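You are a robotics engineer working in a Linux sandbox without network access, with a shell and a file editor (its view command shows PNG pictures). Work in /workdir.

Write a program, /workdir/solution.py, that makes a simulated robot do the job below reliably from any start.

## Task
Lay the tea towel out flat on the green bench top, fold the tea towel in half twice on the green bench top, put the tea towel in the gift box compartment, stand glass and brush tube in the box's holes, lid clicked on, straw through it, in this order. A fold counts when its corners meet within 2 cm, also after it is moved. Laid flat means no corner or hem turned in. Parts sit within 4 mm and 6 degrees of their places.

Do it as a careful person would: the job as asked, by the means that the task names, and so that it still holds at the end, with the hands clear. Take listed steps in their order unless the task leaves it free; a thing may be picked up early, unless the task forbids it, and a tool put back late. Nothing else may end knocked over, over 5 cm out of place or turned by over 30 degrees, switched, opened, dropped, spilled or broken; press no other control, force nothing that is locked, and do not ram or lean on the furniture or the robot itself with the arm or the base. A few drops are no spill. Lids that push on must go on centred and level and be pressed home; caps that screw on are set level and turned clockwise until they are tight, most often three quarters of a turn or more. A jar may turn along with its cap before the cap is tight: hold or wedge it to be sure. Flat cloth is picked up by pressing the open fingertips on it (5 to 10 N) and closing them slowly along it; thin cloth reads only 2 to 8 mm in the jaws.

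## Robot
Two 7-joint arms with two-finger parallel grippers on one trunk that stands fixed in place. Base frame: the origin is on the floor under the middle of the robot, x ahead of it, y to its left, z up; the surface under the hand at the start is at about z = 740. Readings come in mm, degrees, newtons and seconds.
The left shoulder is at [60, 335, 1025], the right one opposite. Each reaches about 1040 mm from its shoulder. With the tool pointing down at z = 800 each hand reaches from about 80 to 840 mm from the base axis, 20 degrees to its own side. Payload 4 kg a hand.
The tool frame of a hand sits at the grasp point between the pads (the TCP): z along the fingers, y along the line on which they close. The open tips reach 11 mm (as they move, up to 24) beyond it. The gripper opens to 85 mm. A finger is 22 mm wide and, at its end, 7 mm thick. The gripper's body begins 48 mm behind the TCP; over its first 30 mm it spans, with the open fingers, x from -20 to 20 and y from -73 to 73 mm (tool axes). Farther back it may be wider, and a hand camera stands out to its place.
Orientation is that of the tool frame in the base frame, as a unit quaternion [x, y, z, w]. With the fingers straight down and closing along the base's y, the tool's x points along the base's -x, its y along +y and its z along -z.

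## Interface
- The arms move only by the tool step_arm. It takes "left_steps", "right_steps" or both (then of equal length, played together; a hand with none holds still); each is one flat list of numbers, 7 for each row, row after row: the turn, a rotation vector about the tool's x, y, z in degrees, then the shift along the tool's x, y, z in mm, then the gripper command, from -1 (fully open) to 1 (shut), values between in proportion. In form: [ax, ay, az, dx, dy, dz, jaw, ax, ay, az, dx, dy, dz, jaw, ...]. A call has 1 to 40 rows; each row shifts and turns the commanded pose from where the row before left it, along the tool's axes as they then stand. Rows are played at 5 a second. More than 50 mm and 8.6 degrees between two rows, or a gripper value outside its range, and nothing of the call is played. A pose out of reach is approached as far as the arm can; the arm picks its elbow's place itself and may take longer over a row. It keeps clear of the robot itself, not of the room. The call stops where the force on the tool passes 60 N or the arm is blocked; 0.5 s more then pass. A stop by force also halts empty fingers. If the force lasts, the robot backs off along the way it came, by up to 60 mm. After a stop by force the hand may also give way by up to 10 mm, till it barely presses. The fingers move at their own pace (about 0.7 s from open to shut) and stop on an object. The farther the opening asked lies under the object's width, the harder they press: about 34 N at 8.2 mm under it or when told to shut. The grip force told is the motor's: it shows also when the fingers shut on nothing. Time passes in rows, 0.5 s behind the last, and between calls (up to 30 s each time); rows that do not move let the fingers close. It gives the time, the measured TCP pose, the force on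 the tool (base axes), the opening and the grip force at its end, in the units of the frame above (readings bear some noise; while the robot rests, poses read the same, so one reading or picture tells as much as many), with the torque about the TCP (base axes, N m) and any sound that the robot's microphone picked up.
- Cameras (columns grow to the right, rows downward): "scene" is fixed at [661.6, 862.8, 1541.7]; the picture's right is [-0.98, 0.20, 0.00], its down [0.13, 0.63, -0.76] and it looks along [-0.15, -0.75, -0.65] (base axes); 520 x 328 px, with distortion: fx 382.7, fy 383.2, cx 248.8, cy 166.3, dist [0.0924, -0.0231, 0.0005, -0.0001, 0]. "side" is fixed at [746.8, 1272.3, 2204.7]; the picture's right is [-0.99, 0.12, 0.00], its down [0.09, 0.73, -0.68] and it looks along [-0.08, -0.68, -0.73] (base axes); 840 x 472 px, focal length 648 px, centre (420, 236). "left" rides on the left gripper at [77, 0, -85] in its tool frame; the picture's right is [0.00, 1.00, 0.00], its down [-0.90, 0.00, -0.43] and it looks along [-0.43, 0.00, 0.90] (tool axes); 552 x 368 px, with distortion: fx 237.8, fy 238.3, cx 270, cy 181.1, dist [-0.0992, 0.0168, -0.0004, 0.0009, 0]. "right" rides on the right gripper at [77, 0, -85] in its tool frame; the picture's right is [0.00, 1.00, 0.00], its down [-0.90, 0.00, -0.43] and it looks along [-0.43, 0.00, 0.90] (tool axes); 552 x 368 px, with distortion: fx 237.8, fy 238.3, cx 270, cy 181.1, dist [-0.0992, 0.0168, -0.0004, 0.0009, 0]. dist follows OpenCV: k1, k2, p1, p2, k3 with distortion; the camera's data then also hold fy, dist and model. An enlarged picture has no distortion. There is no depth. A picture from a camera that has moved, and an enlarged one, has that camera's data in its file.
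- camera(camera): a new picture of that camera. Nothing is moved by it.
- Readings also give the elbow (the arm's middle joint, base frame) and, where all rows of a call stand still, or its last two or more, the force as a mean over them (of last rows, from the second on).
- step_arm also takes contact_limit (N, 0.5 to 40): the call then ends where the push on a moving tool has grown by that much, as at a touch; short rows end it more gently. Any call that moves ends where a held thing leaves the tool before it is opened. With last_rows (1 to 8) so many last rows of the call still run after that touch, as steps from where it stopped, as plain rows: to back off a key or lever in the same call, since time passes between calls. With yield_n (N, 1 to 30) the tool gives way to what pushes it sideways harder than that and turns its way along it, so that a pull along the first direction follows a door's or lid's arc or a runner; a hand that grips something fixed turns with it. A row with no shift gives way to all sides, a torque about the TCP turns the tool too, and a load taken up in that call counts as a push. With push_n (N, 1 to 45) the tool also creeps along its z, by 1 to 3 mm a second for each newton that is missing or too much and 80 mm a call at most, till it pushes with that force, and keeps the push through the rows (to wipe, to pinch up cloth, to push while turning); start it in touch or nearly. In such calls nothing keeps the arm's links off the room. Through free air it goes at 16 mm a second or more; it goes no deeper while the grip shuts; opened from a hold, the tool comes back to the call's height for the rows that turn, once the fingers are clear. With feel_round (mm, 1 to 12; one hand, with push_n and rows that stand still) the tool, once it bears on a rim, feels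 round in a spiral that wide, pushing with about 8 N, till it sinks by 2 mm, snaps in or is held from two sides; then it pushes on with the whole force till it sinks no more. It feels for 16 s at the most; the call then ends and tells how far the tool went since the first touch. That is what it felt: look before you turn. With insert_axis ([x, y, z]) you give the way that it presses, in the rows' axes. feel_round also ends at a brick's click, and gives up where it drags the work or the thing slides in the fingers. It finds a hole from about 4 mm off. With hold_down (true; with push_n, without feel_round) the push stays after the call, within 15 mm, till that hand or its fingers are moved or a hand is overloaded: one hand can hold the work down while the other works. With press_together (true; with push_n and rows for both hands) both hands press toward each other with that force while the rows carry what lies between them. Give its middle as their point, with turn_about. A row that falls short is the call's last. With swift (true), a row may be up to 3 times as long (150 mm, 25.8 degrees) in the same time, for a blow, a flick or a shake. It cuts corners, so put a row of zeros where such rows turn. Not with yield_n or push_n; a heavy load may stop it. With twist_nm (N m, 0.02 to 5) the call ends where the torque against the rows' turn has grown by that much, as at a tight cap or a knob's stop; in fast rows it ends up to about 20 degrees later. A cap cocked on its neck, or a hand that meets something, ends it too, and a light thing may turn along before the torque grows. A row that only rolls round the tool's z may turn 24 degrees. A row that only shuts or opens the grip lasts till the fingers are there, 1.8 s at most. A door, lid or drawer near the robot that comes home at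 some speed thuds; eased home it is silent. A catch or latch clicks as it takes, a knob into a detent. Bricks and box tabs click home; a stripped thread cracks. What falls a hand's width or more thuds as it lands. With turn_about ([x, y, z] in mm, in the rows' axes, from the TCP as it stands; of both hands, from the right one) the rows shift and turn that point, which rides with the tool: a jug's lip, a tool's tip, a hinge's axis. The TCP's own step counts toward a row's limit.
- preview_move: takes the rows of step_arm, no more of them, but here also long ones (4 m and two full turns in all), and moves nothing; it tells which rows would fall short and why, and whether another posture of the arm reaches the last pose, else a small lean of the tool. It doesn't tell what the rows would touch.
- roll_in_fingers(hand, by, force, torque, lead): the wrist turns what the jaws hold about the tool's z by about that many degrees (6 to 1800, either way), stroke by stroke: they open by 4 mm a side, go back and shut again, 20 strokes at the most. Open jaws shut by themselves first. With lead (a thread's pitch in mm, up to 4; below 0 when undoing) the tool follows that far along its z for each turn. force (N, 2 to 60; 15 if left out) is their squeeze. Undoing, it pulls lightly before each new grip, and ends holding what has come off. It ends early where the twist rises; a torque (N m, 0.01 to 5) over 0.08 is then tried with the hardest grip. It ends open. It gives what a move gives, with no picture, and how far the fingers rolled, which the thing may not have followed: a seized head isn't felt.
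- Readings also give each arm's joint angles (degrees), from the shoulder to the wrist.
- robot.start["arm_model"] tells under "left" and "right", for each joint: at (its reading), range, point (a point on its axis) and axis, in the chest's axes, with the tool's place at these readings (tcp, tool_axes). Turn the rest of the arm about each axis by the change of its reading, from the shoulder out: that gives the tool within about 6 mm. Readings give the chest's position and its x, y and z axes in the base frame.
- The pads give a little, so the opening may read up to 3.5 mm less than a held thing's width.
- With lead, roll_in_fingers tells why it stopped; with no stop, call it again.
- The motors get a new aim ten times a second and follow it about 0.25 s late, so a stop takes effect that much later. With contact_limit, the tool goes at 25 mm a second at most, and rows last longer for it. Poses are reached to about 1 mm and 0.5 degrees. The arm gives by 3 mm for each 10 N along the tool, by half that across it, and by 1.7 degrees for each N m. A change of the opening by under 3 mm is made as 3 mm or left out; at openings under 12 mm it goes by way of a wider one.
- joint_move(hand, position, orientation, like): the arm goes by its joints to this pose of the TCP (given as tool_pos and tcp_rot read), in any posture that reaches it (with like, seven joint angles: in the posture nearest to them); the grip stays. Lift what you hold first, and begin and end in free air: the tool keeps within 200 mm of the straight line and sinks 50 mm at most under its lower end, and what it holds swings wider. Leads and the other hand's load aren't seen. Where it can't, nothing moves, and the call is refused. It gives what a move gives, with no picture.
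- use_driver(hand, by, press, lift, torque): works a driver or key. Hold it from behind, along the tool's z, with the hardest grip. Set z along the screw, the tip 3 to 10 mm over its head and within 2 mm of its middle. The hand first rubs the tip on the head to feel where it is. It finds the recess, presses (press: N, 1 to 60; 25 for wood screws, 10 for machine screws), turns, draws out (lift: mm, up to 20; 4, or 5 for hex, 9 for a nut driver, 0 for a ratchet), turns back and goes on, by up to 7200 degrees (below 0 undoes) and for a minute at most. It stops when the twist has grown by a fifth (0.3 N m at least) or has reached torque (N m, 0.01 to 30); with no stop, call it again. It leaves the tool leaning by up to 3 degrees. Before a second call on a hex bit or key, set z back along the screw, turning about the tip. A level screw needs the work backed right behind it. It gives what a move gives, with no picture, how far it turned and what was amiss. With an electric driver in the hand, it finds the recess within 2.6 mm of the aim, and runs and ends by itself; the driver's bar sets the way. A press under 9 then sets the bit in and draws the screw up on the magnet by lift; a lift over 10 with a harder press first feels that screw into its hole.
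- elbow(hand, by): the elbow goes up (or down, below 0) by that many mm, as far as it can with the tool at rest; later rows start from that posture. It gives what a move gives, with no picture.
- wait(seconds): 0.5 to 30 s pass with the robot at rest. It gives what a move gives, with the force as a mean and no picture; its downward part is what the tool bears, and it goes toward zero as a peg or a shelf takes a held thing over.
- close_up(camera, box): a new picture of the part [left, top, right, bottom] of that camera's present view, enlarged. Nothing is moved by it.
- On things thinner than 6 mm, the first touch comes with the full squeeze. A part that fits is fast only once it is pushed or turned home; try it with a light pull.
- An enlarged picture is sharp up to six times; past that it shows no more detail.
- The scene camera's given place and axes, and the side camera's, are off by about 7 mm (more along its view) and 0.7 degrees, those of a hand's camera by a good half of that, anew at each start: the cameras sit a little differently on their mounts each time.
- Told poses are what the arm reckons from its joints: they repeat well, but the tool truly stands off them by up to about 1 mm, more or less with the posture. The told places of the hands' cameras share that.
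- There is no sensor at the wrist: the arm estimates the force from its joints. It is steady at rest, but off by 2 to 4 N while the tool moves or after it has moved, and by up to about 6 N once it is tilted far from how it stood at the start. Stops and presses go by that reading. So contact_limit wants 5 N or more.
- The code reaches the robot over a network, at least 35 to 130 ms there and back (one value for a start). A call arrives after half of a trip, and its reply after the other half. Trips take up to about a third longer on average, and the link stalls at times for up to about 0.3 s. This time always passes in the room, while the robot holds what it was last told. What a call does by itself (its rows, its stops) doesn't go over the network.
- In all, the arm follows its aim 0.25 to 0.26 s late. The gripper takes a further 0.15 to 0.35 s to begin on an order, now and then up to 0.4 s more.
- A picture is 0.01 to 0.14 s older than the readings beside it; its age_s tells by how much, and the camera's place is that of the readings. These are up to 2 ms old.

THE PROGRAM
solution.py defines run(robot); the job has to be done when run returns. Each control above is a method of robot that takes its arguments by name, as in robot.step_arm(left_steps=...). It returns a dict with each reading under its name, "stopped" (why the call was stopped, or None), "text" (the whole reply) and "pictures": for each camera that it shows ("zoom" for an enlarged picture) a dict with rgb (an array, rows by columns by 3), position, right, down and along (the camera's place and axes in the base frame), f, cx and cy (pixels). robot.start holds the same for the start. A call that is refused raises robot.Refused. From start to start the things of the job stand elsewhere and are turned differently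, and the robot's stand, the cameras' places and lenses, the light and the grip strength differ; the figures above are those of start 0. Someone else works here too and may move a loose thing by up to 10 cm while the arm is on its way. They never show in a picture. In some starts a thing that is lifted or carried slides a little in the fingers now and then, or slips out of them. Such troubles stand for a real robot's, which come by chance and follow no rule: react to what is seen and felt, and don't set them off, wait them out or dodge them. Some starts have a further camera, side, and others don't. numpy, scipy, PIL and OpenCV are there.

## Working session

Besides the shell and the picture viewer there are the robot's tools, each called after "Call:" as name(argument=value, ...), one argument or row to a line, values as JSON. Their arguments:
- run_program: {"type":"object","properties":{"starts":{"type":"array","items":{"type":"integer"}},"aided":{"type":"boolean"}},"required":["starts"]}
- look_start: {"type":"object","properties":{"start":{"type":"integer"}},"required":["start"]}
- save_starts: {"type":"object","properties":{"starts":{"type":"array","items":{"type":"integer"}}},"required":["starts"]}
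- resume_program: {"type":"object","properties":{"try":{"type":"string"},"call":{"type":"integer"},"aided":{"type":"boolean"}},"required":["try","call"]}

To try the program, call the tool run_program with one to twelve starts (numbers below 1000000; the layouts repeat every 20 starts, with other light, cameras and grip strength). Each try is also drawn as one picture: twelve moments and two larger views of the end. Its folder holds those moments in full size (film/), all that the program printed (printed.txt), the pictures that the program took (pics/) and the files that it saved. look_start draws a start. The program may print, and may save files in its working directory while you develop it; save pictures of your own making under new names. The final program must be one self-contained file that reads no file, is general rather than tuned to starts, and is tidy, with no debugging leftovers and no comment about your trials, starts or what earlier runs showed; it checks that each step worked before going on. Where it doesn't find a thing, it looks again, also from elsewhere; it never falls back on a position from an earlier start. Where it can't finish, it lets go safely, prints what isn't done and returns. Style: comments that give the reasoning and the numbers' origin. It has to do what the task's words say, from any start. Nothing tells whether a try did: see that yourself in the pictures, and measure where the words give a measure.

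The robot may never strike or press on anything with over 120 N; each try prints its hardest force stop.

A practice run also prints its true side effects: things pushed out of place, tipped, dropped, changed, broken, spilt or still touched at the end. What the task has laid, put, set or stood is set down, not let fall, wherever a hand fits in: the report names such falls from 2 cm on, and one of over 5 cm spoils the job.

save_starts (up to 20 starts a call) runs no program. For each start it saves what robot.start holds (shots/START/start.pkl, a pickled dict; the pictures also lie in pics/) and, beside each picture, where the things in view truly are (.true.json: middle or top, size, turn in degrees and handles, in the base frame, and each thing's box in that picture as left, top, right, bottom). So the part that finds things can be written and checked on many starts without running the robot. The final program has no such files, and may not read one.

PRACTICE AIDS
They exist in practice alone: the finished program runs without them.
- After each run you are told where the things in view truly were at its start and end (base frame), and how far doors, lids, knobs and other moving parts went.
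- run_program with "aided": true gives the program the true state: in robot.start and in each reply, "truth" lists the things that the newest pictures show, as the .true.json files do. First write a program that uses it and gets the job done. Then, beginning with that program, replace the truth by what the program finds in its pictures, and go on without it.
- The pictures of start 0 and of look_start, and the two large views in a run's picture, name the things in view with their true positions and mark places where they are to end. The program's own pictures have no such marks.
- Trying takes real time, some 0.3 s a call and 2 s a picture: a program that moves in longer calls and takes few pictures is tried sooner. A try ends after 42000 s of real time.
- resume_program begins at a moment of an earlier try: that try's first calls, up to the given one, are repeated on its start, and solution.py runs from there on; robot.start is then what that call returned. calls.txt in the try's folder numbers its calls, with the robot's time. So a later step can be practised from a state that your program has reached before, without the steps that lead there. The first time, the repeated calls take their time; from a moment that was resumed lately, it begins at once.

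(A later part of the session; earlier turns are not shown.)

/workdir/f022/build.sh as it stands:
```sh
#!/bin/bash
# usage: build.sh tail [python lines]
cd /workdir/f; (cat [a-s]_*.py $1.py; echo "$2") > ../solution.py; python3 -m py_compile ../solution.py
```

```bash
cd /workdir; cat f/g_steps.py
```

```text
# ---------------------------------------------------------------- the towel's steps
# The towel is worked on the free part of the bench, to the left of box and tray. The distances in
# the paths follow from its size: it hangs about 500 long from a corner, 270 from a long hem, 122
# from its middle line and 190 from its second crease.

CLAMP_Y = 640  # here the robot's stand leaves room under the bench's edge
FLOOR = BENCH + 4  # of the box


class TowelWork:

    def __init__(self, arms, eyes, box, tray):
        self.arms, self.eyes = arms, eyes
        for place in ((300, 660), (260, 620), (350, 700)):
            arms.move(left=view_aim(place, 1080, 180, 12))
            CFG['tag'] = 'edge'  #DBG
            self.edge = bench_edge(eyes.ahead())
            if self.edge:
                break
        else:
            raise Failed("the bench's edge was not found")
        self.keep_clear_of(box, tray)
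        log('edge', self.edge, 'y0', self.y0)  #DBG

    def keep_clear_of(self, box, tray):
        self.box = box
        self.y0 = max(190, np.vstack([box.corners, tray.corners])[:, 1].max() + 55)  # room for a hand beside them
        self.aside = np.array([self.edge + 150, self.y0 - 170, 1000, -135, 0, 0, 85])  # for the right hand

    def picture(self, centre, height, yaw=180, hand='left', **other):
        """A picture from height over centre. Leaned by 12 degrees, the clear part of the view spans 0.46 times
        the height ahead and back and 0.8 times it to each side. For reach, the hand looks on from further back."""
        for tilt in range(12, 40, 3):
            aim = view_aim(centre + height * np.tan(np.radians(tilt - 12)) * toward(yaw), BENCH + height, yaw, tilt)
            if length(aim[:3] - WRIST_BACK * finger_axis(aim[4:6]) - SHOULDER[hand]) < WRIST_REACH - 15:
                break
        self.arms.unwind(hand)
        hover(self.arms, {hand: aim, **other})
        return self.eyes.ahead(hand)

    def look(self, centre, height, z=CLOTH_TOP, overhang=0, **view):
        CFG['tag'] = tag = view.pop('tag')  #DBG
        towel = Towel(self.picture(centre, height, **view), centre, self.edge - overhang, self.box, z)
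        t = self.eyes.fresh.get('tea towel'); c = towel.true = t and np.array(t['own_corners'])  #DBG
        log(f'LOOK {NSHOT[0]}', tag, 't', self.arms.state['time_s'], 'real', round(time.time() - T0), towel.seen and ['whole' * towel.whole, round(float(towel.area) / LONG / SHORT, 2), towel.centre.round().tolist(), round(heading(towel.axis)), round(towel.long), round(towel.wide)])  #DBG
        if t: log('     true', c.astype(int).tolist(), 'open', str(t['lies_open']), 'top', t['top_z'], 'sides', [int(length(c[i] - c[(i + 1) % 4])) for i in range(4)], 'diag', int(length(c[0] - c[2])), int(length(c[1] - c[3])))  #DBG
        return towel

    def find(self, near, height=430, **options):
        """The whole towel, seen from about above its middle; looks from higher up and elsewhere if need be."""
        elsewhere = [(near, 540), ((self.edge + 200, 550), 540), ((self.edge + 450, 550), 500), ((self.edge + 300, 100), 540)]
        for place, high in [(near, height)] + elsewhere:
            towel = self.look(place, high, right=self.aside, **options)
            if towel.seen and not towel.whole:
                towel = self.look(towel.centre, high, **options)
            if towel.seen and towel.whole:
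                return towel
        raise Failed('the towel was not found')

    # ------------------------------------------------------------ laying it flat

    def in_reach(self, points):
        """Where the left hand can pinch with its fingers about upright."""
        distance = np.linalg.norm(points - SHOULDER['left'][:2], axis=1)
        return (distance > 260) & (distance < 800) & (points[:, 0] > self.edge + 15)

    def draw_out(self):
        """Lifts the towel that the left hand holds till it hangs free, and drags it down on the bench, away from
        the right hand. Gives the way of the drag."""
        arms = self.arms
        start, end = np.array([self.edge + 130, self.y0 + 10]), np.array([min(self.edge + 490, 725), min(self.y0 + 560, 800)])
        along, here = unit(end - start), arms.tip('left')[:2]
        high = lambda xy: tip_aim('left', xy, 548, 180 + heading(along), lean=30 * unit(xy - SHOULDER['left'][:2]))
        past_the_tray = [high(here), high(np.array([here[0], self.y0 + 60]))] if here[1] < self.y0 else []
        lead(arms, [arms.shifted('left', dz=100), *past_the_tray, high(start + 12 * along)], 45, rest=3)
        lead(arms, tip_aim('left', end, 28, 180 + heading(along)), 38)
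        return along

    def loosen(self, xy, level):
        """Undoes folds: a pinch on top takes only the uppermost layer, and the others fall open under it."""
        take(self.arms, lambda more: {'left': Pinch(xy, xy, 180 + heading(xy - SHOULDER['left'][:2]), 52 + 8 * more, level)})
        self.draw_out()
        set_down(self.arms, 'left')

    def open_up(self, towel, enough):
        """Draws the towel out by a corner. If it comes to lie longer than enough, its tail is the opposite corner,
        and from these two it is laid open with its length along y. Tells whether it came to that."""
        arms = self.arms
        tip, way = towel.tongue(self.in_reach)
        take(arms, lambda more: {'left': tip_pinch(tip, way, 200, more)})
        along = self.draw_out()
        held = arms.tip('left')[:2]
        towel = self.look(held - 450 * along, 330, yaw=heading(along) - 180, hand='right', tag='tail')
        tail = towel.farthest(-along) if towel.seen else held
        log('LONG', round(length(tail - held)), tail)  #DBG
        if length(tail - held) < enough:
            set_down(arms, 'left')
            return False
        # The right hand leans here and bears only on its fingertips' rear edges, so it takes hold further in.
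        way = unit(towel.pointing(tail) + unit(tail - held))
        take(arms, lambda more: {'right': tip_pinch(tail - 7 * way, way, -125, more)})

        # Hung from its diagonal and laid toward the robot, the towel shows its other corners as two peaks.
        line = Line(arms)
        span = min(464, line.span + 12)
        y = min(self.y0 + 20 + span / 2, 790 - span / 2)
        line.go([[KEEP, KEEP, 110, KEEP, KEEP, 0], [self.edge + 430, y, 270, 90, span, 0]], 40, rest=2)
        line.go([[self.edge + 95, y, 16, 90, span, 0]], 32)
        set_down(arms, 'left')
        held = arms.tip('right')[:2]
        towel = self.look((self.edge + 210, y + 30), 430, tag='diag')
        # The peak that shares a long hem with the held corner is the point farthest along that hem's heading.
        ring = [point for point in (towel.outline if towel.seen else []) if 345 < length(point - held) < 435]
        if not ring:
            raise Failed('no third corner was found')
        corner = max(ring, key=lambda point: point @ toward(25))
        along = unit(held - corner)
        log('THIRD', corner, round(length(held - corner)), towel.true is not None and (towel.true[:, :2] - corner)[np.argmin(np.linalg.norm(towel.true[:, :2] - corner, axis=1))])  #DBG
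        take(arms, lambda more: {'left': hem_pinch(corner, along, -left_of(along), 240, more)})
        self.lay(Line(arms), 1, LONG - 60)
        return True

    def lay(self, line, way, span):
        """Lets the towel hang from a long hem and drags it down on the bench, away from the robot (way 1) or toward it."""
        at = lambda x, height: [self.edge + x, self.y0 + LONG / 2, height, 90, span, 0]
        if way > 0:  # over the bench's edge, which turns the lower hem back
            line.go([[KEEP, KEEP, 130, KEEP, KEEP, 0], at(75, 317), at(-30, 307), at(-30, 217)], 38, rest=3)
            line.go([at(65, 202), at(320, 14)], 26)
        else:
            line.go([[KEEP, KEEP, 130, KEEP, KEEP, 0], at(470, 325)], 40, rest=4)
            line.go([at(450, 280), at(95, 14)], 26)
        # The hands go on as they open, so that the pinched hem unrolls ahead.
        line.let_go([(2 * way, 0, 0, 24), (12 * way, 0, 24, 48), (24 * way, 0, 48, 72), (36 * way, 0, 72, 72),
                     (38 * way, 0, 72, 72), (40 * way, 0, 72, 72), (40 * way, 20, 72, 72), (40 * way, 65, 72, 72)])

    def lay_again(self, right, left, way):
        """Takes the long hem between two corners; way is 1 for the far hem and -1 for the near one."""
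        along = unit(left - right)
        take(self.arms, lambda more: {'right': hem_pinch(right, along, way * left_of(along), -90, more),
                                      'left': hem_pinch(left, -along, way * left_of(along), 270, more)})
        line = Line(self.arms)
        self.lay(line, way, line.span - 1)

    def smooth(self, corners):
        """Dragged by the far hem, the towel is unrolled by the bench where it is turned under at the near one."""
        right, left = corners[0] + [-45, 55], corners[3] + [-35, -70]
        yaw = heading(right - SHOULDER['right'][:2]) - 180
        slide(self.arms, {'right': [[*right, yaw], [*(right + 55 * X), yaw]], 'left': [[*left, 180], [*(left + 55 * X), 180]]}, -0.5)

    def lay_flat(self):
        """Gives the flat towel's corners: right far, right near, left near, left far."""
        near, smoothed, enough = (self.edge + 210, 450), False, 468
        for _ in range(16):
            towel = self.find(near, tag='state')
            near, share = (self.edge + 200, self.y0 + LONG / 2), towel.area / (LONG * SHORT)
            corners = towel.corners(Y)
            patches = np.array([towel.corner_patch(corner) for corner in corners])
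            sides = np.linalg.norm(corners - np.roll(corners, -1, axis=0), axis=1)  # right, near, left, far
            skew = length(corners[0] - corners[2]) - length(corners[1] - corners[3])
            log('STATE', round(share, 2), 'patches', patches.astype(int).tolist(), 'sides', sides.astype(int).tolist(), 'skew', round(skew))  #DBG
            # A flat corner's patch shows 400 to 570 square mm.
            flat = share > 0.97 and patches.min() > 340 and min(sides[[0, 2]]) > SHORT - 12
            square_on = abs(towel.axis[1]) > 0.85
            if flat and square_on and abs(skew) < 20:
                return corners
            near_hem, far_hem = min(patches[1:3]) * (sides[1] > LONG - 30), min(patches[[0, 3]]) * (sides[3] > LONG - 30)
            smooth = square_on and share > 0.93 and far_hem > 340 and not (flat or smoothed)
            if share < 0.6 and towel.area > 0.88 * towel.long * towel.wide:
                self.loosen(towel.centre, 2)
                near = (self.edge + 350, 620)
            elif share < 0.7 or not square_on or max(sides[[1, 3]]) < LONG - 30:
                if not self.open_up(towel, enough):
                    near, enough = (self.edge + 350, 600), max(enough - 10, 440)
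            elif smooth:
                self.smooth(corners)
            elif near_hem >= far_hem:
                self.lay_again(corners[1], corners[2], -1)
            else:
                self.lay_again(corners[0], corners[3], 1)
            smoothed = smooth
        raise Failed('the towel does not lie flat')

    # ------------------------------------------------------------ folding

    def fold_once(self, corners):
        """Lifts the towel by its middle line, so that its halves hang together, and drags them down on the bench."""
        right, left = corners[:2].mean(0), corners[2:].mean(0)
        along = unit(left - right)
        across = heading(corners[0] - corners[1] + corners[3] - corners[2])
        spots = {'right': (right + 22 * along, across - 90), 'left': (left - 22 * along, across + 270)}
        take(self.arms, lambda more: {hand: Pinch(at, at, yaw, 46) for hand, (at, yaw) in spots.items()})
        line = Line(self.arms)
        hangs, x, y = SHORT / 2 - 23, self.edge + 205, self.y0 + LONG / 2
        at = lambda back, height, tilt=0: [x + back, y, height, 90, line.span - 2, tilt]
        line.go([[KEEP, KEEP, hangs + 35, KEEP, line.span - 2, 0], at(hangs + 70, hangs + 30)], 36, rest=3)
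        line.go([at(hangs + 10, hangs - 25), at(hangs * 0.5, hangs * 0.45, 17), at(20, 24, 35), at(0, 12, 35)], 22)
        line.let_go([(0, 0, 0, 26)] + [(-0.57 * up, 0.82 * up, 26, 26) for up in (2, 6, 20, 45, 85)])
        strip = self.find((x + 50, y), 380, tag='fold1')
        k = strip.corners(Y); log('FOLD1', [round(length(k[i] - k[i - 1])) for i in range(4)], strip.true is not None and sorted(np.round(a - b).tolist() for i, a in enumerate(strip.true) for b in strip.true[:i] if length(a - b) < 150))  #DBG
        if strip.long > LONG + 30 or strip.wide > SHORT / 2 + 25:
            raise Failed('the first fold is askew')
        return strip

    def near_end(self, x, z):
        """For the folded towel lying along x: its near end's right and left corner, and the way from there into it."""
        towel = self.look((x, CLAMP_Y), 400, z, overhang=50, yaw=250, right=self.aside, tag='end')
        if not (towel.seen and towel.whole):
            towel = self.find((x, CLAMP_Y), z=z, overhang=50, tag='end')
        axis = rectangle(towel.outline[towel.outline[:, 0] < towel.outline[:, 0].min() + 230])[1]
        return towel.corners(X)[:2], toward(nearest(heading(axis), 0, 90))

    def stand_out(self, ends, size, inside, z, height):
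        """Slides the folded towel, size long, till its near end lies at each of the ends in turn, the last of
        them beyond the bench's edge. The fingertips bear on it inside mm from that end. Gives the end's corners."""
        x = ends[0] + size / 2 + 40
        for attempt in range(len(ends) + 3):
            corners, along = self.near_end(x, z)
            middle, end = corners.mean(0), ends[min(attempt, len(ends) - 1)]
            log('  end', corners.round().tolist(), 'along', heading(along))  #DBG
            # An end that droops looks up to 8 mm shorter.
            if attempt >= len(ends) and -6 < middle[0] - end < 12 and abs(middle[1] - CLAMP_Y) < 30:
                return corners
            slide(self.arms, {'left': [[*(middle + inside * along), 180 + heading(along)], [end + inside, CLAMP_Y, 180]]}, height)
            x = end + size / 2
        raise Failed("the towel could not be slid to the bench's edge")

    def fold_again(self, strip):
        """A pinch would shift the layers. So the strip is slid round till one end stands out over the bench's
        edge, taken there and laid over on the other end."""
        arms, edge = self.arms, self.edge
        yaw = nearest(heading(strip.axis), 90, 180) + 90
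        slide(arms, {'left': [[*strip.centre, yaw], [edge + 290, CLAMP_Y - 20, 270]]}, 0.5)
        corners = self.stand_out([edge + 20, edge - 24], LONG, 55, CLOTH_TOP, 0.5)
        beside = 62  # from the hems to the fingers; nearer to them, the corners flop over
        at = np.array([edge - 6, corners[1, 1] - beside])
        clamp(arms, at, 42)
        held = lambda xy, height, tilt: tip_aim('left', xy, height, 270, lean=tilt * X)
        arc = lambda keys: [held(at + ahead * X, height, tilt) for ahead, height, tilt in between(keys, 3)]
        # First back, which draws the other end within reach of a hand that points toward the robot.
        lead(arms, arc([(0, 8, 57), (-64, 60, 55), (-142, 100, 50), (-85, 170, 20), (-10, 165, 0), (95, 110, -12)]), 30, rest=2)
        CFG['tag'] = 'far'  #DBG
        rest = Towel(self.eyes.close(at + 215 * X, BENCH + 7, 125), at + 215 * X, at[0] + 175, z=BENCH + 7)
        if not rest.seen:
            raise Failed("the strip's other end was not found")
        corner = rest.farthest(X + Y)
        end = rest.outline[abs(rest.outline[:, 1] - corner[1] + 35) < 25, 0].max()
        goal = np.array([end - CFG['flap'], corner[1] - beside])  # the flap in the jaws lands this far beyond them
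        log('  far', corner, end, 'goal', goal, np.array(self.eyes.fresh.get('tea towel', {}).get('own_corners', 0)).astype(int).tolist())  #DBG
        # The flap has to fall forward, so the hand leans as far as its wrist can follow while it draws out.
        wrist = lambda tilt: length([*(goal + 26 * X), BENCH + 20] - (WRIST_BACK + 24) * finger_axis(-tilt * X) - SHOULDER['left'])
        tilt = next((tilt for tilt in range(46, 25, -1) if wrist(tilt) < 712), 25)
        lead(arms, arc([(95, 110, -12), (150, 50, -tilt)]), 30)
        lead(arms, held(goal, 10, -tilt), 14)
        CFG['tag'] = 'f2over'; self.eyes.close(arms.tip('left')[:2], 750, 130); log('     over', tilt, arms.tip('left'), np.array(self.eyes.fresh.get('tea towel', {}).get('own_corners', 0)).astype(int).tolist(), [int(q) for q in arms.state['left_joint angles']])  #DBG
        unclamp(arms)
        stack = self.find(corner - [105, 70], 330, z=BENCH + 10, tag='fold2')
        self.report('FOLD2', stack.true)  #DBG
        if stack.long > LONG / 2 + 25 or stack.wide > SHORT / 2 + 25:
            raise Failed('the second fold is askew')

    def report(self, tag, c):  #DBG
        log(tag, c is not None and ['max', round(max(length(a - b) for a in c for b in c)), 'xy', round(max(length((a - b)[:2]) for a in c for b in c)), (c - [*c[:, :2].mean(0), 740]).round().astype(int).tolist()])  #DBG

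    # ------------------------------------------------------------ into the box

    def put_in_box(self):
        """The stack is slid till its second crease stands out over the bench's edge, taken there and dragged
        down into the compartment over its rim, which lays the layers straight."""
        arms = self.arms
        self.keep_clear_of(*survey(arms, self.eyes))
        corners = self.stand_out([self.edge - 28], LONG / 2, 75, BENCH + 12, 4)
        self.report('STACK', np.array(self.eyes.fresh['tea towel']['own_corners']) if 'tea towel' in self.eyes.fresh else None)  #DBG
        at = np.array([self.edge - 6, corners[:, 1].mean()])
        # It goes in either way round and either side up: the best has the fingers point away from the shoulder
        # and the wrist about in the middle of its range.
        outward = heading(self.box.compartment - SHOULDER['left'][:2])
        way, hangs = toward(nearest(heading(self.box.axis) + 90, outward, 180)), 190
        end, yaw = self.box.compartment - 76 * way, nearest(heading(way) + 90, outward + 180, 180)
        clamp(arms, at, 30)
        rise = [(0, 8, 57), (-4, 110, 35), (66, hangs + 110, 10)]
        lead(arms, [tip_aim('left', at + ahead * X, height, 270, lean=tilt * X) for ahead, height, tilt in between(rise, 3)], 40)
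        over = lambda ahead, height, tilt: tip_aim('left', end + ahead * way, height, yaw, lean=tilt * way)
        beside_box = tip_aim('left', np.array([end[0], self.y0 + 100]), hangs + 110, 270, lean=10 * X)
        lead(arms, [beside_box, over(100, hangs + 110, 10), over(255, hangs + 85, 10), over(255, hangs + 12, 10)], 40, rest=4)
        CFG['tag'] = 'hang'; self.eyes.wide(); self.report('HANG', np.array(self.eyes.fresh['tea towel']['own_corners']) if 'tea towel' in self.eyes.fresh else None)  #DBG
        keys = [(255, hangs + 12, 10), (180, hangs + 5, 10), (105, hangs * 0.55, 20), (25, 38, 28), (0, 18, 28)]
        lead(arms, [over(*key) for key in between(keys, 3)], 22)
        log('  laid', heading(way), 'yaw', yaw, [int(q) for q in arms.state['left_joint angles']], arms.force('left'))  #DBG
        unclamp(arms)
        stripes = self.stripes_in_box()
        c = np.array(self.eyes.fresh['tea towel']['own_corners']) if 'tea towel' in self.eyes.fresh else None; self.report('BOX', c)  #DBG
        if c is not None: log('     in frame', [np.round(turned(k[:2] - c[:, :2].mean(0), -heading(way))).astype(int).tolist() for k in c], np.round(turned(c[:, :2].mean(0) - self.box.compartment, -heading(way))), len(stripes) and rectangle(stripes)[2:])  #DBG
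        if CFG.pop('force', 0): raise Failed('forced')  #DBG
        if not len(stripes):
            raise Failed('the towel is not in the box')

    def stripes_in_box(self):
        """The points in and close round the compartment that show the towel's red stripes, if there are any to speak of."""
        grid = square(self.box.compartment, 200, 1.)
        CFG['tag'] = 'box'  #DBG
        yaw = 180 + heading(self.box.compartment - SHOULDER['left'][:2])
        red = is_red(self.picture(self.box.compartment, 400, yaw).colour(grid, FLOOR + 8))
        offsets = grid - self.box.compartment
        red &= (abs(offsets @ self.box.axis) < 125) & (abs(offsets @ left_of(self.box.axis)) < 165)
        return grid[red & (red.sum() > 300)]

    # ------------------------------------------------------------ starting afresh

    def lay_down(self):
        """Lays the towel on the free bench if a hand still holds it, and brings both hands up."""
        arms = self.arms
        holder = next((hand for hand in HANDS if holds(arms, hand)), None)
        rests = {'left': np.array([self.edge + 200, 780, 1050, 180, 0, 0, 85]), 'right': self.aside - [0, 100, -50, 0, 0, 0, 0]}
        for hand in HANDS:
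            if hand != holder:
                arms.move(may_stop=True, **{hand: [arms.shifted(hand, opening=max(34, arms.aim[hand][6])), arms.shifted(hand, dz=60)]})
                hover(arms, {hand: rests[hand]})
        if holder:
            at = lambda x, y, height: tip_aim(holder, np.array([self.edge + x, self.y0 + y]), height, 225 if holder == 'left' else -135)
            arms.move(may_stop=True, speed=38, **{holder: [arms.shifted(holder, dz=80), at(170, 110, 480), at(300, 210, 30)]})
            set_down(arms, holder)
            hover(arms, {holder: rests[holder]})

    def take_out_of_box(self):
        self.keep_clear_of(*survey(self.arms, self.eyes))
        stripes = self.stripes_in_box()
        if len(stripes):
            offset = turned(rectangle(stripes)[0] - self.box.compartment, -heading(self.box.axis))
            self.loosen(self.box.compartment + turned(offset.clip([-40, -65], [40, 65]), heading(self.box.axis)), 7)


def pack_towel(arms, eyes, box, tray):
    """Whatever step fails, the towel is put down and begun anew."""
    work = TowelWork(arms, eyes, box, tray)
    for attempt in range(CFG['tries']):
        try:
            if attempt:
                work.take_out_of_box()
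            work.fold_again(work.fold_once(work.lay_flat()))
            return work.put_in_box()
        except Failed as error:
            log('FAILED', error, [l.strip() for l in traceback.format_exc().split('\n') if ', in ' in l][1:])  #DBG
            trouble = error
            work.lay_down()
    raise trouble
```

```bash
cd /workdir; cat f/h_rigid.py f/t_full.py f/t_exp1.py f/build.sh; diff f022/g_steps.py f/g_steps.py
```

```text
# ---------------------------------------------------------------- glass, tube, lid and straw
# The left hand takes every part leaned by CAMERA_TILT. That adds 130 mm to its reach, and its camera
# looks straight down on the part in the jaws and on the place ahead. In the tray the fingers point
# from the lid's end to the tube's, which keeps the hand's body off the tall straw. The parts are
# round, so the hand may turn about the vertical on the way.

# top: the feature on its top; tall and wide: its size; home: its usual place along the tray. The
# jaws come with the opening gap and take it depth below its top, ahead mm beyond the TCP. Its foot
# is carried at the height travels, enters the feature place and comes to rest at the height rests.
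Part = namedtuple('Part', 'top tall wide home gap depth ahead travels place rests')
GLASS_STANDING = GLASS._replace(z=FLOOR + 112)
LID_ON = LID._replace(z=GLASS_STANDING.z + 9)
GLASS_PART = Part(GLASS, 112, 56, -18, 80, 30, 0, 820, BIG_HOLE, FLOOR)  # taken under its shoulder
TUBE_PART = Part(TUBE, 112, 21, 108, 42, 16, 0, 915, SMALL_HOLE, FLOOR)  # travels over the straw
LID_PART = Part(LID, 17, 55, -100, 68, 6, 15.5, 885, GLASS_STANDING, GLASS_STANDING.z - 8)  # by the pads' ends
STRAW_PART = Part(STRAW, 155, 8, 52, 30, 7, 0, 893, LID_ON, FLOOR + 5)  # little of it stands out of the lid


def leaned(point, way, opening=KEEP):
    return np.array([*point, 180 + heading(way), *(CAMERA_TILT * way), opening])


def way_at(xy):
    """The way for the fingers to point at a place in the box: to the right as in the tray, which keeps the
    wrist from folding over the shoulder, and only as far outward as the reach at the straw's height asks."""
    outward = heading(xy - SHOULDER['left'][:2])
    for angle in np.linspace(min(outward, -80), outward, 20):
        if length([*xy, 1045] - WRIST_BACK * finger_axis(CAMERA_TILT * toward(angle)) - SHOULDER['left']) < 660:
            break
    return toward(angle)


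def look_down(arms, eyes, thing, near, way):
    """Looks at a feature from close above; if it is not there, searches as far round as it may have been moved."""
    low = max(thing.z + 165, 1030)
    for height, reach in ((low, 45), (1130, 150), (low, 45), (1200, 220), (low, 45)):
        aim = view_aim(near - 12 * way, height, 180 + heading(way), opening=KEEP)
        arms.move(left=[arms.shifted('left', dz=max(0, 940 - arms.aim['left'][2])), np.r_[aim[:2], max(aim[2], 940), aim[3:]], aim])
        CFG['tag'] = 'down'  #DBG
        sight = find_round(eyes.close(near, thing.z, reach + thing.radius), thing, near, reach)
        if sight and height == low:
            return sight
        near = sight.xy if sight else near
    raise Failed(thing.name + ' was not found')


def pick(arms, eyes, part, near, way):
    """Takes a part with the fingers pointing along way and lifts it straight out. Gives the aim it was taken at."""
    for _ in range(4):
        near = look_down(arms, eyes, part.top, near, way).xy
        grip = leaned([*near, part.top.z - part.depth] - part.ahead * finger_axis(CAMERA_TILT * way), way, part.gap)
        over = grip + [0, 0, part.depth + 32, 0, 0, 0, 0]
        arms.move(left=over, speed=30)
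        CFG['tag'] = 'over'  #DBG
        sight = find_round(eyes.close(near, part.top.z, 20 + part.top.radius), part.top, near, 4, share=0.45)
        log('pick', part.top.name, near, sight and np.r_[sight.xy - near, sight.z], [t['centre'][:2] for n, t in eyes.fresh.items() if n.split()[-1] == part.top.name.split()[-1]])  #DBG
        if not sight or length(sight.xy - near) > 3:
            continue  # moved since the look
        if not arms.move(left=grip, speed=8, contact_limit=10, may_stop=True):
            arms.move(left=arms.shifted('left', opening=0), rest=2)
            log('  grip', arms.opening('left'), arms.state['left_grasp_force'], arms.force('left'), [int(q) for q in arms.state['left_joint angles']])  #DBG
            if abs(arms.opening('left') - part.wide + 1) < 3.5:
                lift = part.travels - (part.top.z - part.tall)
                arms.move(left=[arms.shifted('left', dz=30), arms.shifted('left', dz=lift)], speed=[12, 35])
                return grip
        arms.move(left=[arms.shifted('left', opening=part.gap), over], speed=20)
    raise Failed(part.top.name + ' could not be gripped')


def foot_in_hand(arms, eyes, part):
    """Where the middle of the held part's foot is, from the TCP."""
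    if arms.opening('left') < part.wide - 6:
        raise Failed(part.top.name + ' slipped out of the fingers')
    tcp = arms.position('left')
    top = tcp + part.ahead * finger_axis(arms.aim['left'][4:6]) + [0, 0, part.depth]
    CFG['tag'] = 'hand'  #DBG
    if part is STRAW_PART: eyes.close(top[:2], top[2], 40); log('  straw', [(np.array(t['centre']) - top + [0, 0, part.tall / 2], t['tilt']) for n, t in eyes.fresh.items() if n.split()[-1] == 'straw'])  #DBG
    if part is not STRAW_PART:  # its dark bore does not show between the dark fingers
        picture = eyes.close(top[:2], top[2], 22 + part.top.radius)
        for z in top[2] - np.array([0, 5, 10, 16]):
            sight = find_round(picture, part.top, top[:2], 12, z, share=0.4)
            if sight:
                true_z = z if part is TUBE_PART else sight.z  # the cap is too small to tell its distance
                seen = np.array([*picture.place(picture.pixel(sight.xy, z), true_z), true_z])
                log('  in hand', seen - top, 'w', arms.opening('left'), [(np.round(np.array(t['centre']) - top + [0, 0, part.tall / 2], 1).tolist(), t['tilt']) for n, t in eyes.fresh.items() if n.split()[-1] == part.top.name.split()[-1]])  #DBG
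                # This look is good to 3 mm and the grip to 1 mm: so it counts only if the part has slid.
                top = seen if length(seen - top) > 4 else top
                break
        else: log('  in hand: not seen')  #DBG
    return top - [0, 0, part.tall] - tcp


def lower(arms, z, foot):
    """Lowers the held part until it touches or its foot is at height z; gives the foot's height."""
    arms.move(left=arms.shifted('left', dz=z - foot[2] - arms.aim['left'][2]), speed=5, contact_limit=8, may_stop=True)
    log('  lowered', arms.position('left') + foot, 'to', z, arms.force('left'))  #DBG
    return arms.position('left')[2] + foot[2]


def set_in(arms, eyes, part, near):
    """Carries the held part to its place and lowers it in until it rests. Gives the place, or None if the
    part does not go in; it is then still held, at its travelling height."""
    place = part.place
    for attempt in range(3):
        way = way_at(near)
        height = part.travels + part.tall - part.depth
        for search in (25, 150):
            # From this far back the held part does not hide the place.
            arms.move(left=leaned([*(near - (42 + place.radius) * way), height], way), speed=35)
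            CFG['tag'] = 'place'  #DBG
            sight = find_round(eyes.close(near, place.z, search + place.radius), place, near, search)
            if sight:
                break
            height += 50
        if not sight:
            return None
        log('set', part.top.name, sight.xy, 'moved', sight.xy - near, 'z', sight.z, [int(q) for q in arms.state['left_joint angles']])  #DBG
        moved, near = length(sight.xy - near), sight.xy
        if moved > 25:
            continue  # look at it squarely first
        foot = foot_in_hand(arms, eyes, part)
        at = lambda z: leaned([*near, z] - foot, way)
        arms.move(left=[at(part.travels), at(place.z + 20)], speed=30)
        foot = foot_in_hand(arms, eyes, part)
        arms.move(left=at(place.z + 16), speed=10)
        entered = (place.z + part.rests) / 2
        if lower(arms, part.rests - 4, foot) > entered:
            down = arms.rotation('left').inv().apply([0, 0, -1]).tolist()
            arms.move(left=arms.shifted('left'), rest=2, push_n=10, feel_round=4 + 3 * attempt, insert_axis=down, may_stop=True)
            log('  felt', arms.position('left') + foot - [*near, 0], arms.force('left'))  #DBG
            if lower(arms, part.rests - 4, foot) > entered:
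                arms.move(left=arms.shifted('left', dz=part.travels - place.z), speed=20)
                continue
        arms.move(left=[arms.shifted('left', opening=part.gap), arms.shifted('left', dz=part.depth + 45)], speed=15)
        return near
    return None


def stand(arms, eyes, part, tray, near):
    """Takes a part from the tray to its place, checks it there and gives where it stands."""
    grip = pick(arms, eyes, part, tray.centre + part.home * tray.axis, tray.axis)
    lifted = arms.aim['left'].copy()
    place = set_in(arms, eyes, part, near)
    if place is None:
        arms.move(left=[lifted, np.r_[grip[:2], grip[2] + 40, lifted[3:]]], speed=30)
        arms.move(left=np.r_[grip[:6], 0], speed=5, contact_limit=8, may_stop=True)
        arms.move(left=[arms.shifted('left', opening=part.gap), arms.shifted('left', dz=120)], speed=20)
        raise Failed(part.top.name + ' did not go into its place and was put back')
    top = part.top._replace(z=part.rests + part.tall)
    if part is STRAW_PART:
        # Seen from aside, the straw's grey top stands against the orange lid, clear of the bore.
        arms.move(left=view_aim(place - 50 * way_at(place), top.z + 175, 180 + heading(way_at(place))))
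        CFG['tag'] = 'straw'  #DBG
        orange = is_orange(eyes.close(place, top.z, 40).colour(square(place, 2, 0.5), top.z)).mean()
        log('CHECK straw', orange, [(t['centre'], t['tilt']) for n, t in eyes.fresh.items() if n.split()[-1] == 'straw'])  #DBG
        if orange > 0.7:
            raise Failed('the straw does not stand in the lid')
        return place
    sight = look_down(arms, eyes, top, place, way_at(place))
    log('CHECK', part.top.name, sight.xy - place, sight.z, [(t['centre'], t['tilt']) for n, t in eyes.fresh.items() if n.split()[-1] == part.top.name.split()[-1]])  #DBG
    if part is not TUBE_PART and sight.z > top.z + 8:
        raise Failed(top.name + ' stands too high')
    return sight.xy


def snapped(arms):
    return 'snap' in arms.heard or 'click' in arms.heard


def press_lid(arms, eyes, xy):
    """Presses the lid with both fingertips, one on each side of its bore, until it clicks."""
    way = unit(xy - SHOULDER['left'][:2])
    lean = lean_to_reach('left', np.array([*xy, LID_ON.z + 50]), reach=650)
    # If the hand leans, the tips' lowest edges go on the lid's diameter, so that it is pressed level.
    sine = np.sin(np.radians(length(lean)))
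    edge = tip_length(26) * finger_axis(lean) - (10 * np.array([*way, sine]) if sine > 0.02 else 0)
    at = lambda z: [*([*xy, z] - edge), 180 + heading(way), *lean, 26]
    arms.move(left=[at(LID_ON.z + 45), at(LID_ON.z + 14)], speed=25)
    arms.move(left=at(LID_ON.z - 5), speed=3, contact_limit=6, may_stop=True)
    log('  touch', arms.position('left') + edge - [*xy, 0], arms.force('left'), lean)  #DBG
    down = arms.rotation('left').inv().apply([0, 0, -1]).tolist()
    for force in (15, 25, 35, 45):
        if not snapped(arms):
            arms.move(left=arms.shifted('left'), rest=8, push_n=force, insert_axis=down, may_stop=True)
            log('  press', force, arms.position('left') + edge - [*xy, 0], arms.force('left'))  #DBG
    arms.move(left=at(LID_ON.z + 50), speed=20)
    s = look_down(arms, eyes, LID_ON, xy, way_at(xy)); log('CHECK lid', s.xy - xy, s.z, eyes.fresh.get('dark gift lid', {}).get('foot_top_z'))  #DBG


def stand_parts(arms, eyes):
    arms.unwind('left')
    box, tray = survey(arms, eyes)
    glass = stand(arms, eyes, GLASS_PART, tray, box.big)
    stand(arms, eyes, TUBE_PART, tray, box.small)
    arms.heard = ''
    glass = stand(arms, eyes, LID_PART, tray, glass)
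    for _ in range(2):
        if not snapped(arms):
            press_lid(arms, eyes, glass)
    log('LID', snapped(arms))  #DBG
    stand(arms, eyes, STRAW_PART, tray, glass)


def prepare(arms, eyes):
    """Finds box and tray and learns both cameras' mounts, once more if something was moved meanwhile."""
    box, tray = survey(arms, eyes)
    for hand in HANDS:
        for attempt in range(3):
            if attempt:
                box, tray = survey(arms, eyes)
            if hand == 'right':
                arms.move(left=[420, 450, 1080, 180, 0, 0, 85])
            if eyes.calibrate(hand, tray.centre):
                break
    arms.move(right=PARKED)
    return box, tray


def run(robot):
    try:
        arms = Arms(robot); eyes = Eyes(arms)
        box, tray = prepare(arms, eyes)
        k = int(abs(box.compartment[0] * 7 + tray.centre[1] * 3))
        CFG.update(tries=3, flap=26, force=k % 6 == 0); log(CFG)
        pack_towel(arms, eyes, box, tray)
        log('TOWEL DONE', arms.state['time_s'], 'real', round(time.time() - T0))
        stand_parts(arms, eyes)
        log('DONE', arms.state['time_s'], 'real', round(time.time() - T0))
    except Exception: log('LOST', traceback.format_exc())
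def prepare(arms, eyes):
    box, tray = survey(arms, eyes)
    eyes.calibrate('left', tray.centre)
    return box, tray

def shot(robot, tag, camera, box=None):
    r = robot.close_up(camera=camera, box=box) if box else robot.camera(camera=camera)
    d = next(iter(r['pictures'].values())); cv2.imwrite(f'x_{tag}.png', d['rgb'][..., ::-1])
    t = {t['name']: t for t in r.get('truth', [])}.get('tea towel')
    return t and np.array(t['own_corners'])

def run(robot):
    try:
        arms = Arms(robot); eyes = Eyes(arms)
        box, tray = prepare(arms, eyes)
        w = TowelWork(arms, eyes, box, tray)
        w.aside[1] -= 150
        sc = Picture(robot.start['pictures']['scene'])
        near = (w.edge + 210, 450)
        for n in range(4):
            towel = w.find(near, tag='state'); near = (w.edge + 350, 600)
            tip, way = towel.tongue(w.in_reach)
            log('TIP off', towel.true is not None and np.linalg.norm(towel.true[:, :2] - tip, axis=1).round())
            take(arms, lambda more: {'left': tip_pinch(tip, way, 200, more)})
            def rep(tag):
                shot(robot, f'{n}{tag}_f', 'left', [176, 168, 376, 367])
                t = arms.tip('left'); u, v = sc.pixel(t[:2], (t[2] + 740) / 2)
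                u, v = int(np.clip(u, 120, 400)), int(np.clip(v, 120, 208))
                c = shot(robot, f'{n}{tag}_s', 'scene', [u - 120, v - 120, u + 120, v + 120])
                log('  R', n, tag, 'w', arms.opening('left'), c is not None and [np.linalg.norm(c - t, axis=1).round().tolist(), (t[2] - c[:, 2]).round().tolist()])
            rep('a')
            start, end = np.array([w.edge + 130, w.y0 + 10]), np.array([min(w.edge + 490, 725), min(w.y0 + 560, 800)])
            along = unit(end - start)
            high = lambda xy: tip_aim('left', xy, 548, 180 + heading(along), lean=30 * unit(xy - SHOULDER['left'][:2]))
            lead(arms, [arms.shifted('left', dz=100), high(start + 12 * along)], 45, rest=3)
            rep('b')
            if n % 2:
< truncated lines 267-495 >
...   if strip.long > LONG + 30 or strip.wide > SHORT / 2 + 25:
>             raise Failed('the first fold is askew')
192,199c204,225
<     def near_end(self, centre):
<         """The strip, its near end's corners (right, left) and the way from them into it."""
<         strip = self.look(centre, 400, 250, overhang=50, tag='strip', right=self.aside)
<         if not strip.seen:
<             raise Failed('the towel was not found')
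<         _, axis, long, wide = rectangle(strip.outline[strip.outline[:, 0] < strip.outline[:, 0].min() + 200])
<         along = turned(axis, nearest(heading(axis), 0, 90) - heading(axis))
<         return strip, strip.corners(X), along
---
>     def near_end(self, x, z):
>         """For the folded towel lying along x: its near end's right and left corner, and the way from there into it."""
>         towel = self.look((x, CLAMP_Y), 400, z, overhang=50, yaw=250, right=self.aside, tag='end')
>         if not (towel.seen and towel.whole):
>             towel = self.find((x, CLAMP_Y), z=z, overhang=50, tag='end')
>         axis = rectangle(towel.outline[towel.outline[:, 0] < towel.outline[:, 0].min() + 230])[1]
>         return towel.corners(X)[:2], toward(nearest(heading(axis), 0, 90))
> 
>     def stand_out(self, ends, size, inside, z, height):
>         """Slides the folded towel, size long, till its near end lies at each of the ends in turn, the last of
>         them beyond the bench's edge. The fingertips bear on it inside mm from that end. Gives the end's corners."""
>         x = ends[0] + size / 2 + 40
>         for attempt in range(len(ends) + 3):
>             corners, along = self.near_end(x, z)
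>             middle, end = corners.mean(0), ends[min(attempt, len(ends) - 1)]
>             log('  end', corners.round().tolist(), 'along', heading(along))  #DBG
>             # An end that droops looks up to 8 mm shorter.
>             if attempt >= len(ends) and -6 < middle[0] - end < 12 and abs(middle[1] - CLAMP_Y) < 30:
>                 return corners
>             slide(self.arms, {'left': [[*(middle + inside * along), 180 + heading(along)], [end + inside, CLAMP_Y, 180]]}, height)
>             x = end + size / 2
>         raise Failed("the towel could not be slid to the bench's edge")
207,217c233,238
<         for end in (edge + 20, edge - 24):
<             strip, corners, along = self.near_end((edge + 230, CLAMP_Y))
<             slide(arms, {'left': [[*(corners[:2].mean(0) + 55 * along), 180 + heading(along)], [end + 55, CLAMP_Y, 180]]}, 0.5)
<         strip, corners, along = self.near_end((edge + 200, CLAMP_Y))
<         inside = corners[1] - CFG['off'] * left_of(along)
<         at = inside + along * (edge - 6 - inside[0]) / along[0]
<         depth = (at - inside) @ along
<         log('  plan', corners.round().tolist(), 'along', heading(along), 'depth', depth)  #DBG
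<         clamp(arms, at, along)
<         held = lambda xy, height, tilt: tip_aim('left', xy, height, 270 + heading(along), lean=tilt * along)
<         arc = lambda keys: [held(at + ahead * along, height, tilt) for ahead, height, tilt in between(keys, 3)]
---
>         corners = self.stand_out([edge + 20, edge - 24], LONG, 55, CLOTH_TOP, 0.5)
>         beside = 62  # from the hems to the fingers; nearer to them, the corners flop over
>         at = np.array([edge - 6, corners[1, 1] - beside])
>         clamp(arms, at, 42)
>         held = lambda xy, height, tilt: tip_aim('left', xy, height, 270, lean=tilt * X)
>         arc = lambda keys: [held(at + ahead * X, height, tilt) for ahead, height, tilt in between(keys, 3)]
219c240
<         lead(arms, arc([(0, 8, 57), (-54, 60, 55), (-114, 100, 50), (-64, 170, 20), (-12, 170, 0)]), 30, rest=1)
---
>         lead(arms, arc([(0, 8, 57), (-64, 60, 55), (-142, 100, 50), (-85, 170, 20), (-10, 165, 0), (95, 110, -12)]), 30, rest=2)
221c242
<         rest = Towel(self.eyes.close(at + 230 * along, CLOTH_TOP, 150), at + 230 * along, edge + 110)
---
>         rest = Towel(self.eyes.close(at + 215 * X, BENCH + 7, 125), at + 215 * X, at[0] + 175, z=BENCH + 7)
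224,232c245,254
<         axis = rectangle(rest.outline[rest.outline[:, 0] > rest.outline[:, 0].max() - 110])[1]
<         far = toward(nearest(heading(axis), 0, 90))
<         corner = rest.farthest(far + left_of(far))
<         goal = corner - depth * far - CFG['off'] * left_of(far)
<         log('  far', corner, heading(far), 'goal', goal, np.array(self.eyes.fresh.get('tea towel', {}).get('own_corners', 0)).astype(int).tolist())  #DBG
<         lead(arms, arc([(-12, 170, 0), (26, 170, -15), (106, 110, -45), (156, 50, -50)]), 30)
<         along = far
<         lead(arms, held(goal, 10, -50), 14)
<         CFG['tag'] = 'f2over'; self.eyes.close(arms.tip('left')[:2], 750, 130); log('     over', np.array(self.eyes.fresh.get('tea towel', {}).get('own_corners', 0)).astype(int).tolist())  #DBG
---
>         corner = rest.farthest(X + Y)
>         end = rest.outline[abs(rest.outline[:, 1] - corner[1] + 35) < 25, 0].max()
>         goal = np.array([end - CFG['flap'], corner[1] - beside])  # the flap in the jaws lands this far beyond them
>         log('  far', corner, end, 'goal', goal, np.array(self.eyes.fresh.get('tea towel', {}).get('own_corners', 0)).astype(int).tolist())  #DBG
>         # The flap has to fall forward, so the hand leans as far as its wrist can follow while it draws out.
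>         wrist = lambda tilt: length([*(goal + 26 * X), BENCH + 20] - (WRIST_BACK + 24) * finger_axis(-tilt * X) - SHOULDER['left'])
>         tilt = next((tilt for tilt in range(46, 25, -1) if wrist(tilt) < 712), 25)
>         lead(arms, arc([(95, 110, -12), (150, 50, -tilt)]), 30)
>         lead(arms, held(goal, 10, -tilt), 14)
>         CFG['tag'] = 'f2over'; self.eyes.close(arms.tip('left')[:2], 750, 130); log('     over', tilt, arms.tip('left'), np.array(self.eyes.fresh.get('tea towel', {}).get('own_corners', 0)).astype(int).tolist(), [int(q) for q in arms.state['left_joint angles']])  #DBG
234,240c256,262
<         stack = self.find(corner - 105 * far - 70 * left_of(far), 350, tag='fold2')
<         self.report('FOLD2', stack)  #DBG
<         return stack
< 
<     def report(self, tag, t):  #DBG
<         c = t.true; k = t.corners(X)  #DBG
<         log(tag, [round(length(k[i] - k[i - 1])) for i in range(4)], c is not None and ['max', round(max(length(a - b) for a in c for b in c)), (c - [*c[:, :2].mean(0), 740]).round().astype(int).tolist()])  #DBG
---
>         stack = self.find(corner - [105, 70], 330, z=BENCH + 10, tag='fold2')
>         self.report('FOLD2', stack.true)  #DBG
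>         if stack.long > LONG / 2 + 25 or stack.wide > SHORT / 2 + 25:
>             raise Failed('the second fold is askew')
> 
>     def report(self, tag, c):  #DBG
>         log(tag, c is not None and ['max', round(max(length(a - b) for a in c for b in c)), 'xy', round(max(length((a - b)[:2]) for a in c for b in c)), (c - [*c[:, :2].mean(0), 740]).round().astype(int).tolist()])  #DBG
244,278c266,280
<     def put_in_box(self, stack):
<         """The stack is slid round till its four corners stand out over the bench's edge, taken by them,
<         which keeps them together, and dragged down into the compartment."""
<         arms, edge = self.arms, self.edge
<         slant = heading([LONG / 2, STRIP_WIDTH])  # of the diagonal against the long side
<         along = stack.axis * np.sign(stack.axis[0])
<         turn = 180 - slant - heading(along)
<         slide(arms, {'left': [[*stack.centre, 190 - turn / 2], [edge + 165, CLAMP_Y, 190 + turn / 2]]}, 4)
<         for attempt in range(4):
<             stack = self.look((edge + (100 if attempt else 165), CLAMP_Y), 370, overhang=60, tag='stack')
<             if not stack.seen:
<                 raise Failed('the towel was not found')
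<             self.report('STACK', stack)  #DBG
<             along = stack.axis * np.sign(stack.axis[0])
<             corner = stack.corners(along)[0]
<             if attempt and abs(corner[0] - edge + 32) < 7:
<                 break
<             offset = 85 * along + 70 * left_of(along)
<             goal = [edge - 34, CLAMP_Y] + turned(offset, -slant - heading(along))
<             slide(arms, {'left': [[*(corner + offset), 180 + heading(along)], [*goal, 180 - slant]]}, 4)
<         at = np.array([edge - 6, corner[1]])
<         grip = turned(at - stack.centre, -heading(along))  # from the stack's middle, along and across it
< 
<         self.box = box = survey(arms, self.eyes)[0]
<         # The stack can go in two ways round and either side up: the best has the fingers pointing outward.
<         outward = heading(box.compartment - SHOULDER['left'][:2])
<         lengthwise, side = min(((sign * left_of(box.axis), side) for sign in (1, -1) for side in (1, -1)),
<                                key=lambda c: abs(nearest(heading(c[0]) + c[1] * slant, outward) - outward))
<         way = turned(lengthwise, side * slant)
<         yaw = nearest(heading(way), outward) + (270 if side > 0 else 90)
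<         end = box.compartment + 22 * lengthwise + turned(grip * [1, side], heading(lengthwise))
<         hangs = np.hypot(LONG / 2, STRIP_WIDTH) - 26
<         log('  carry', 'grip', grip, 'way', heading(way), 'side', side, 'yaw', yaw, 'end', end)  #DBG
<         clamp(arms, at, X)
<         rise = [(0, 8, 57), (-4, 120, 35), (66, hangs + 90, 10)]
---
>     def put_in_box(self):
>         """The stack is slid till its second crease stands out over the bench's edge, taken there and dragged
>         down into the compartment over its rim, which lays the layers straight."""
>         arms = self.arms
>         self.keep_clear_of(*survey(arms, self.eyes))
>         corners = self.stand_out([self.edge - 28], LONG / 2, 75, BENCH + 12, 4)
>         self.report('STACK', np.array(self.eyes.fresh['tea towel']['own_corners']) if 'tea towel' in self.eyes.fresh else None)  #DBG
>         at = np.array([self.edge - 6, corners[:, 1].mean()])
>         # It goes in either way round and either side up: the best has the fingers point away from the shoulder
>         # and the wrist about in the middle of its range.
>         outward = heading(self.box.compartment - SHOULDER['left'][:2])
>         way, hangs = toward(nearest(heading(self.box.axis) + 90, outward, 180)), 190
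>         end, yaw = self.box.compartment - 76 * way, nearest(heading(way) + 90, outward + 180, 180)
>         clamp(arms, at, 30)
>         rise = [(0, 8, 57), (-4, 110, 35), (66, hangs + 110, 10)]
281,282c283,286
<         lead(arms, [over(0, hangs + 110, 10), over(hangs + 45, hangs + 85, 10), over(hangs + 45, hangs + 10, 10)], 40, rest=3)
<         keys = [(hangs + 45, hangs + 10, 10), (hangs - 20, hangs + 5, 10), (hangs * 0.55, hangs * 0.55, 22), (25, 38, 33), (0, 18, 33)]
---
>         beside_box = tip_aim('left', np.array([end[0], self.y0 + 100]), hangs + 110, 270, lean=10 * X)
>         lead(arms, [beside_box, over(100, hangs + 110, 10), over(255, hangs + 85, 10), over(255, hangs + 12, 10)], 40, rest=4)
>         CFG['tag'] = 'hang'; self.eyes.wide(); self.report('HANG', np.array(self.eyes.fresh['tea towel']['own_corners']) if 'tea towel' in self.eyes.fresh else None)  #DBG
>         keys = [(255, hangs + 12, 10), (180, hangs + 5, 10), (105, hangs * 0.55, 20), (25, 38, 28), (0, 18, 28)]
284c288
<         log('  laid', [int(q) for q in arms.state['left_joint angles']], arms.force('left'))  #DBG
---
>         log('  laid', heading(way), 'yaw', yaw, [int(q) for q in arms.state['left_joint angles']], arms.force('left'))  #DBG
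286,287c290,345
<         self.box = None  #DBG
<         self.report('BOX', self.look(box.compartment, 330, tag='box', z=752))  #DBG
---
>         stripes = self.stripes_in_box()
>         c = np.array(self.eyes.fresh['tea towel']['own_corners']) if 'tea towel' in self.eyes.fresh else None; self.report('BOX', c)  #DBG
>         if c is not None: log('     in frame', [np.round(turned(k[:2] - c[:, :2].mean(0), -heading(way))).astype(int).tolist() for k in c], np.round(turned(c[:, :2].mean(0) - self.box.compartment, -heading(way))), len(stripes) and rectangle(stripes)[2:])  #DBG
>         if CFG.pop('force', 0): raise Failed('forced')  #DBG
>         if not len(stripes):
>             raise Failed('the towel is not in the box')
> 
>     def stripes_in_box(self):
>         """The points in and close round the compartment that show the towel's red stripes, if there are any to speak of."""
>         grid = square(self.box.compartment, 200, 1.)
>         CFG['tag'] = 'box'  #DBG
>         yaw = 180 + heading(self.box.compartment - SHOULDER['left'][:2])
>         red = is_red(self.picture(self.box.compartment, 400, yaw).colour(grid, FLOOR + 8))
>         offsets = grid - self.box.compartment
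>         red &= (abs(offsets @ self.box.axis) < 125) & (abs(offsets @ left_of(self.box.axis)) < 165)
>         return grid[red & (red.sum() > 300)]
> 
>     # ------------------------------------------------------------ starting afresh
> 
>     def lay_down(self):
>         """Lays the towel on the free bench if a hand still holds it, and brings both hands up."""
>         arms = self.arms
>         holder = next((hand for hand in HANDS if holds(arms, hand)), None)
>         rests = {'left': np.array([self.edge + 200, 780, 1050, 180, 0, 0, 85]), 'right': self.aside - [0, 100, -50, 0, 0, 0, 0]}
>         for hand in HANDS:
>             if hand != holder:
>                 arms.move(may_stop=True, **{hand: [arms.shifted(hand, opening=max(34, arms.aim[hand][6])), arms.shifted(hand, dz=60)]})
>                 hover(arms, {hand: rests[hand]})
>         if holder:
>             at = lambda x, y, height: tip_aim(holder, np.array([self.edge + x, self.y0 + y]), height, 225 if holder == 'left' else -135)
>             arms.move(may_stop=True, speed=38, **{holder: [arms.shifted(holder, dz=80), at(170, 110, 480), at(300, 210, 30)]})
>             set_down(arms, holder)
>             hover(arms, {holder: rests[holder]})
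> 
>     def take_out_of_box(self):
>         self.keep_clear_of(*survey(self.arms, self.eyes))
>         stripes = self.stripes_in_box()
>         if len(stripes):
>             offset = turned(rectangle(stripes)[0] - self.box.compartment, -heading(self.box.axis))
>             self.loosen(self.box.compartment + turned(offset.clip([-40, -65], [40, 65]), heading(self.box.axis)), 7)
> 
> 
> def pack_towel(arms, eyes, box, tray):
>     """Whatever step fails, the towel is put down and begun anew."""
>     work = TowelWork(arms, eyes, box, tray)
>     for attempt in range(CFG['tries']):
>         try:
>             if attempt:
>                 work.take_out_of_box()
>             work.fold_again(work.fold_once(work.lay_flat()))
>             return work.put_in_box()
>         except Failed as error:
>             log('FAILED', error, [l.strip() for l in traceback.format_exc().split('\n') if ', in ' in l][1:])  #DBG
>             trouble = error
>             work.lay_down()
>     raise trouble
```

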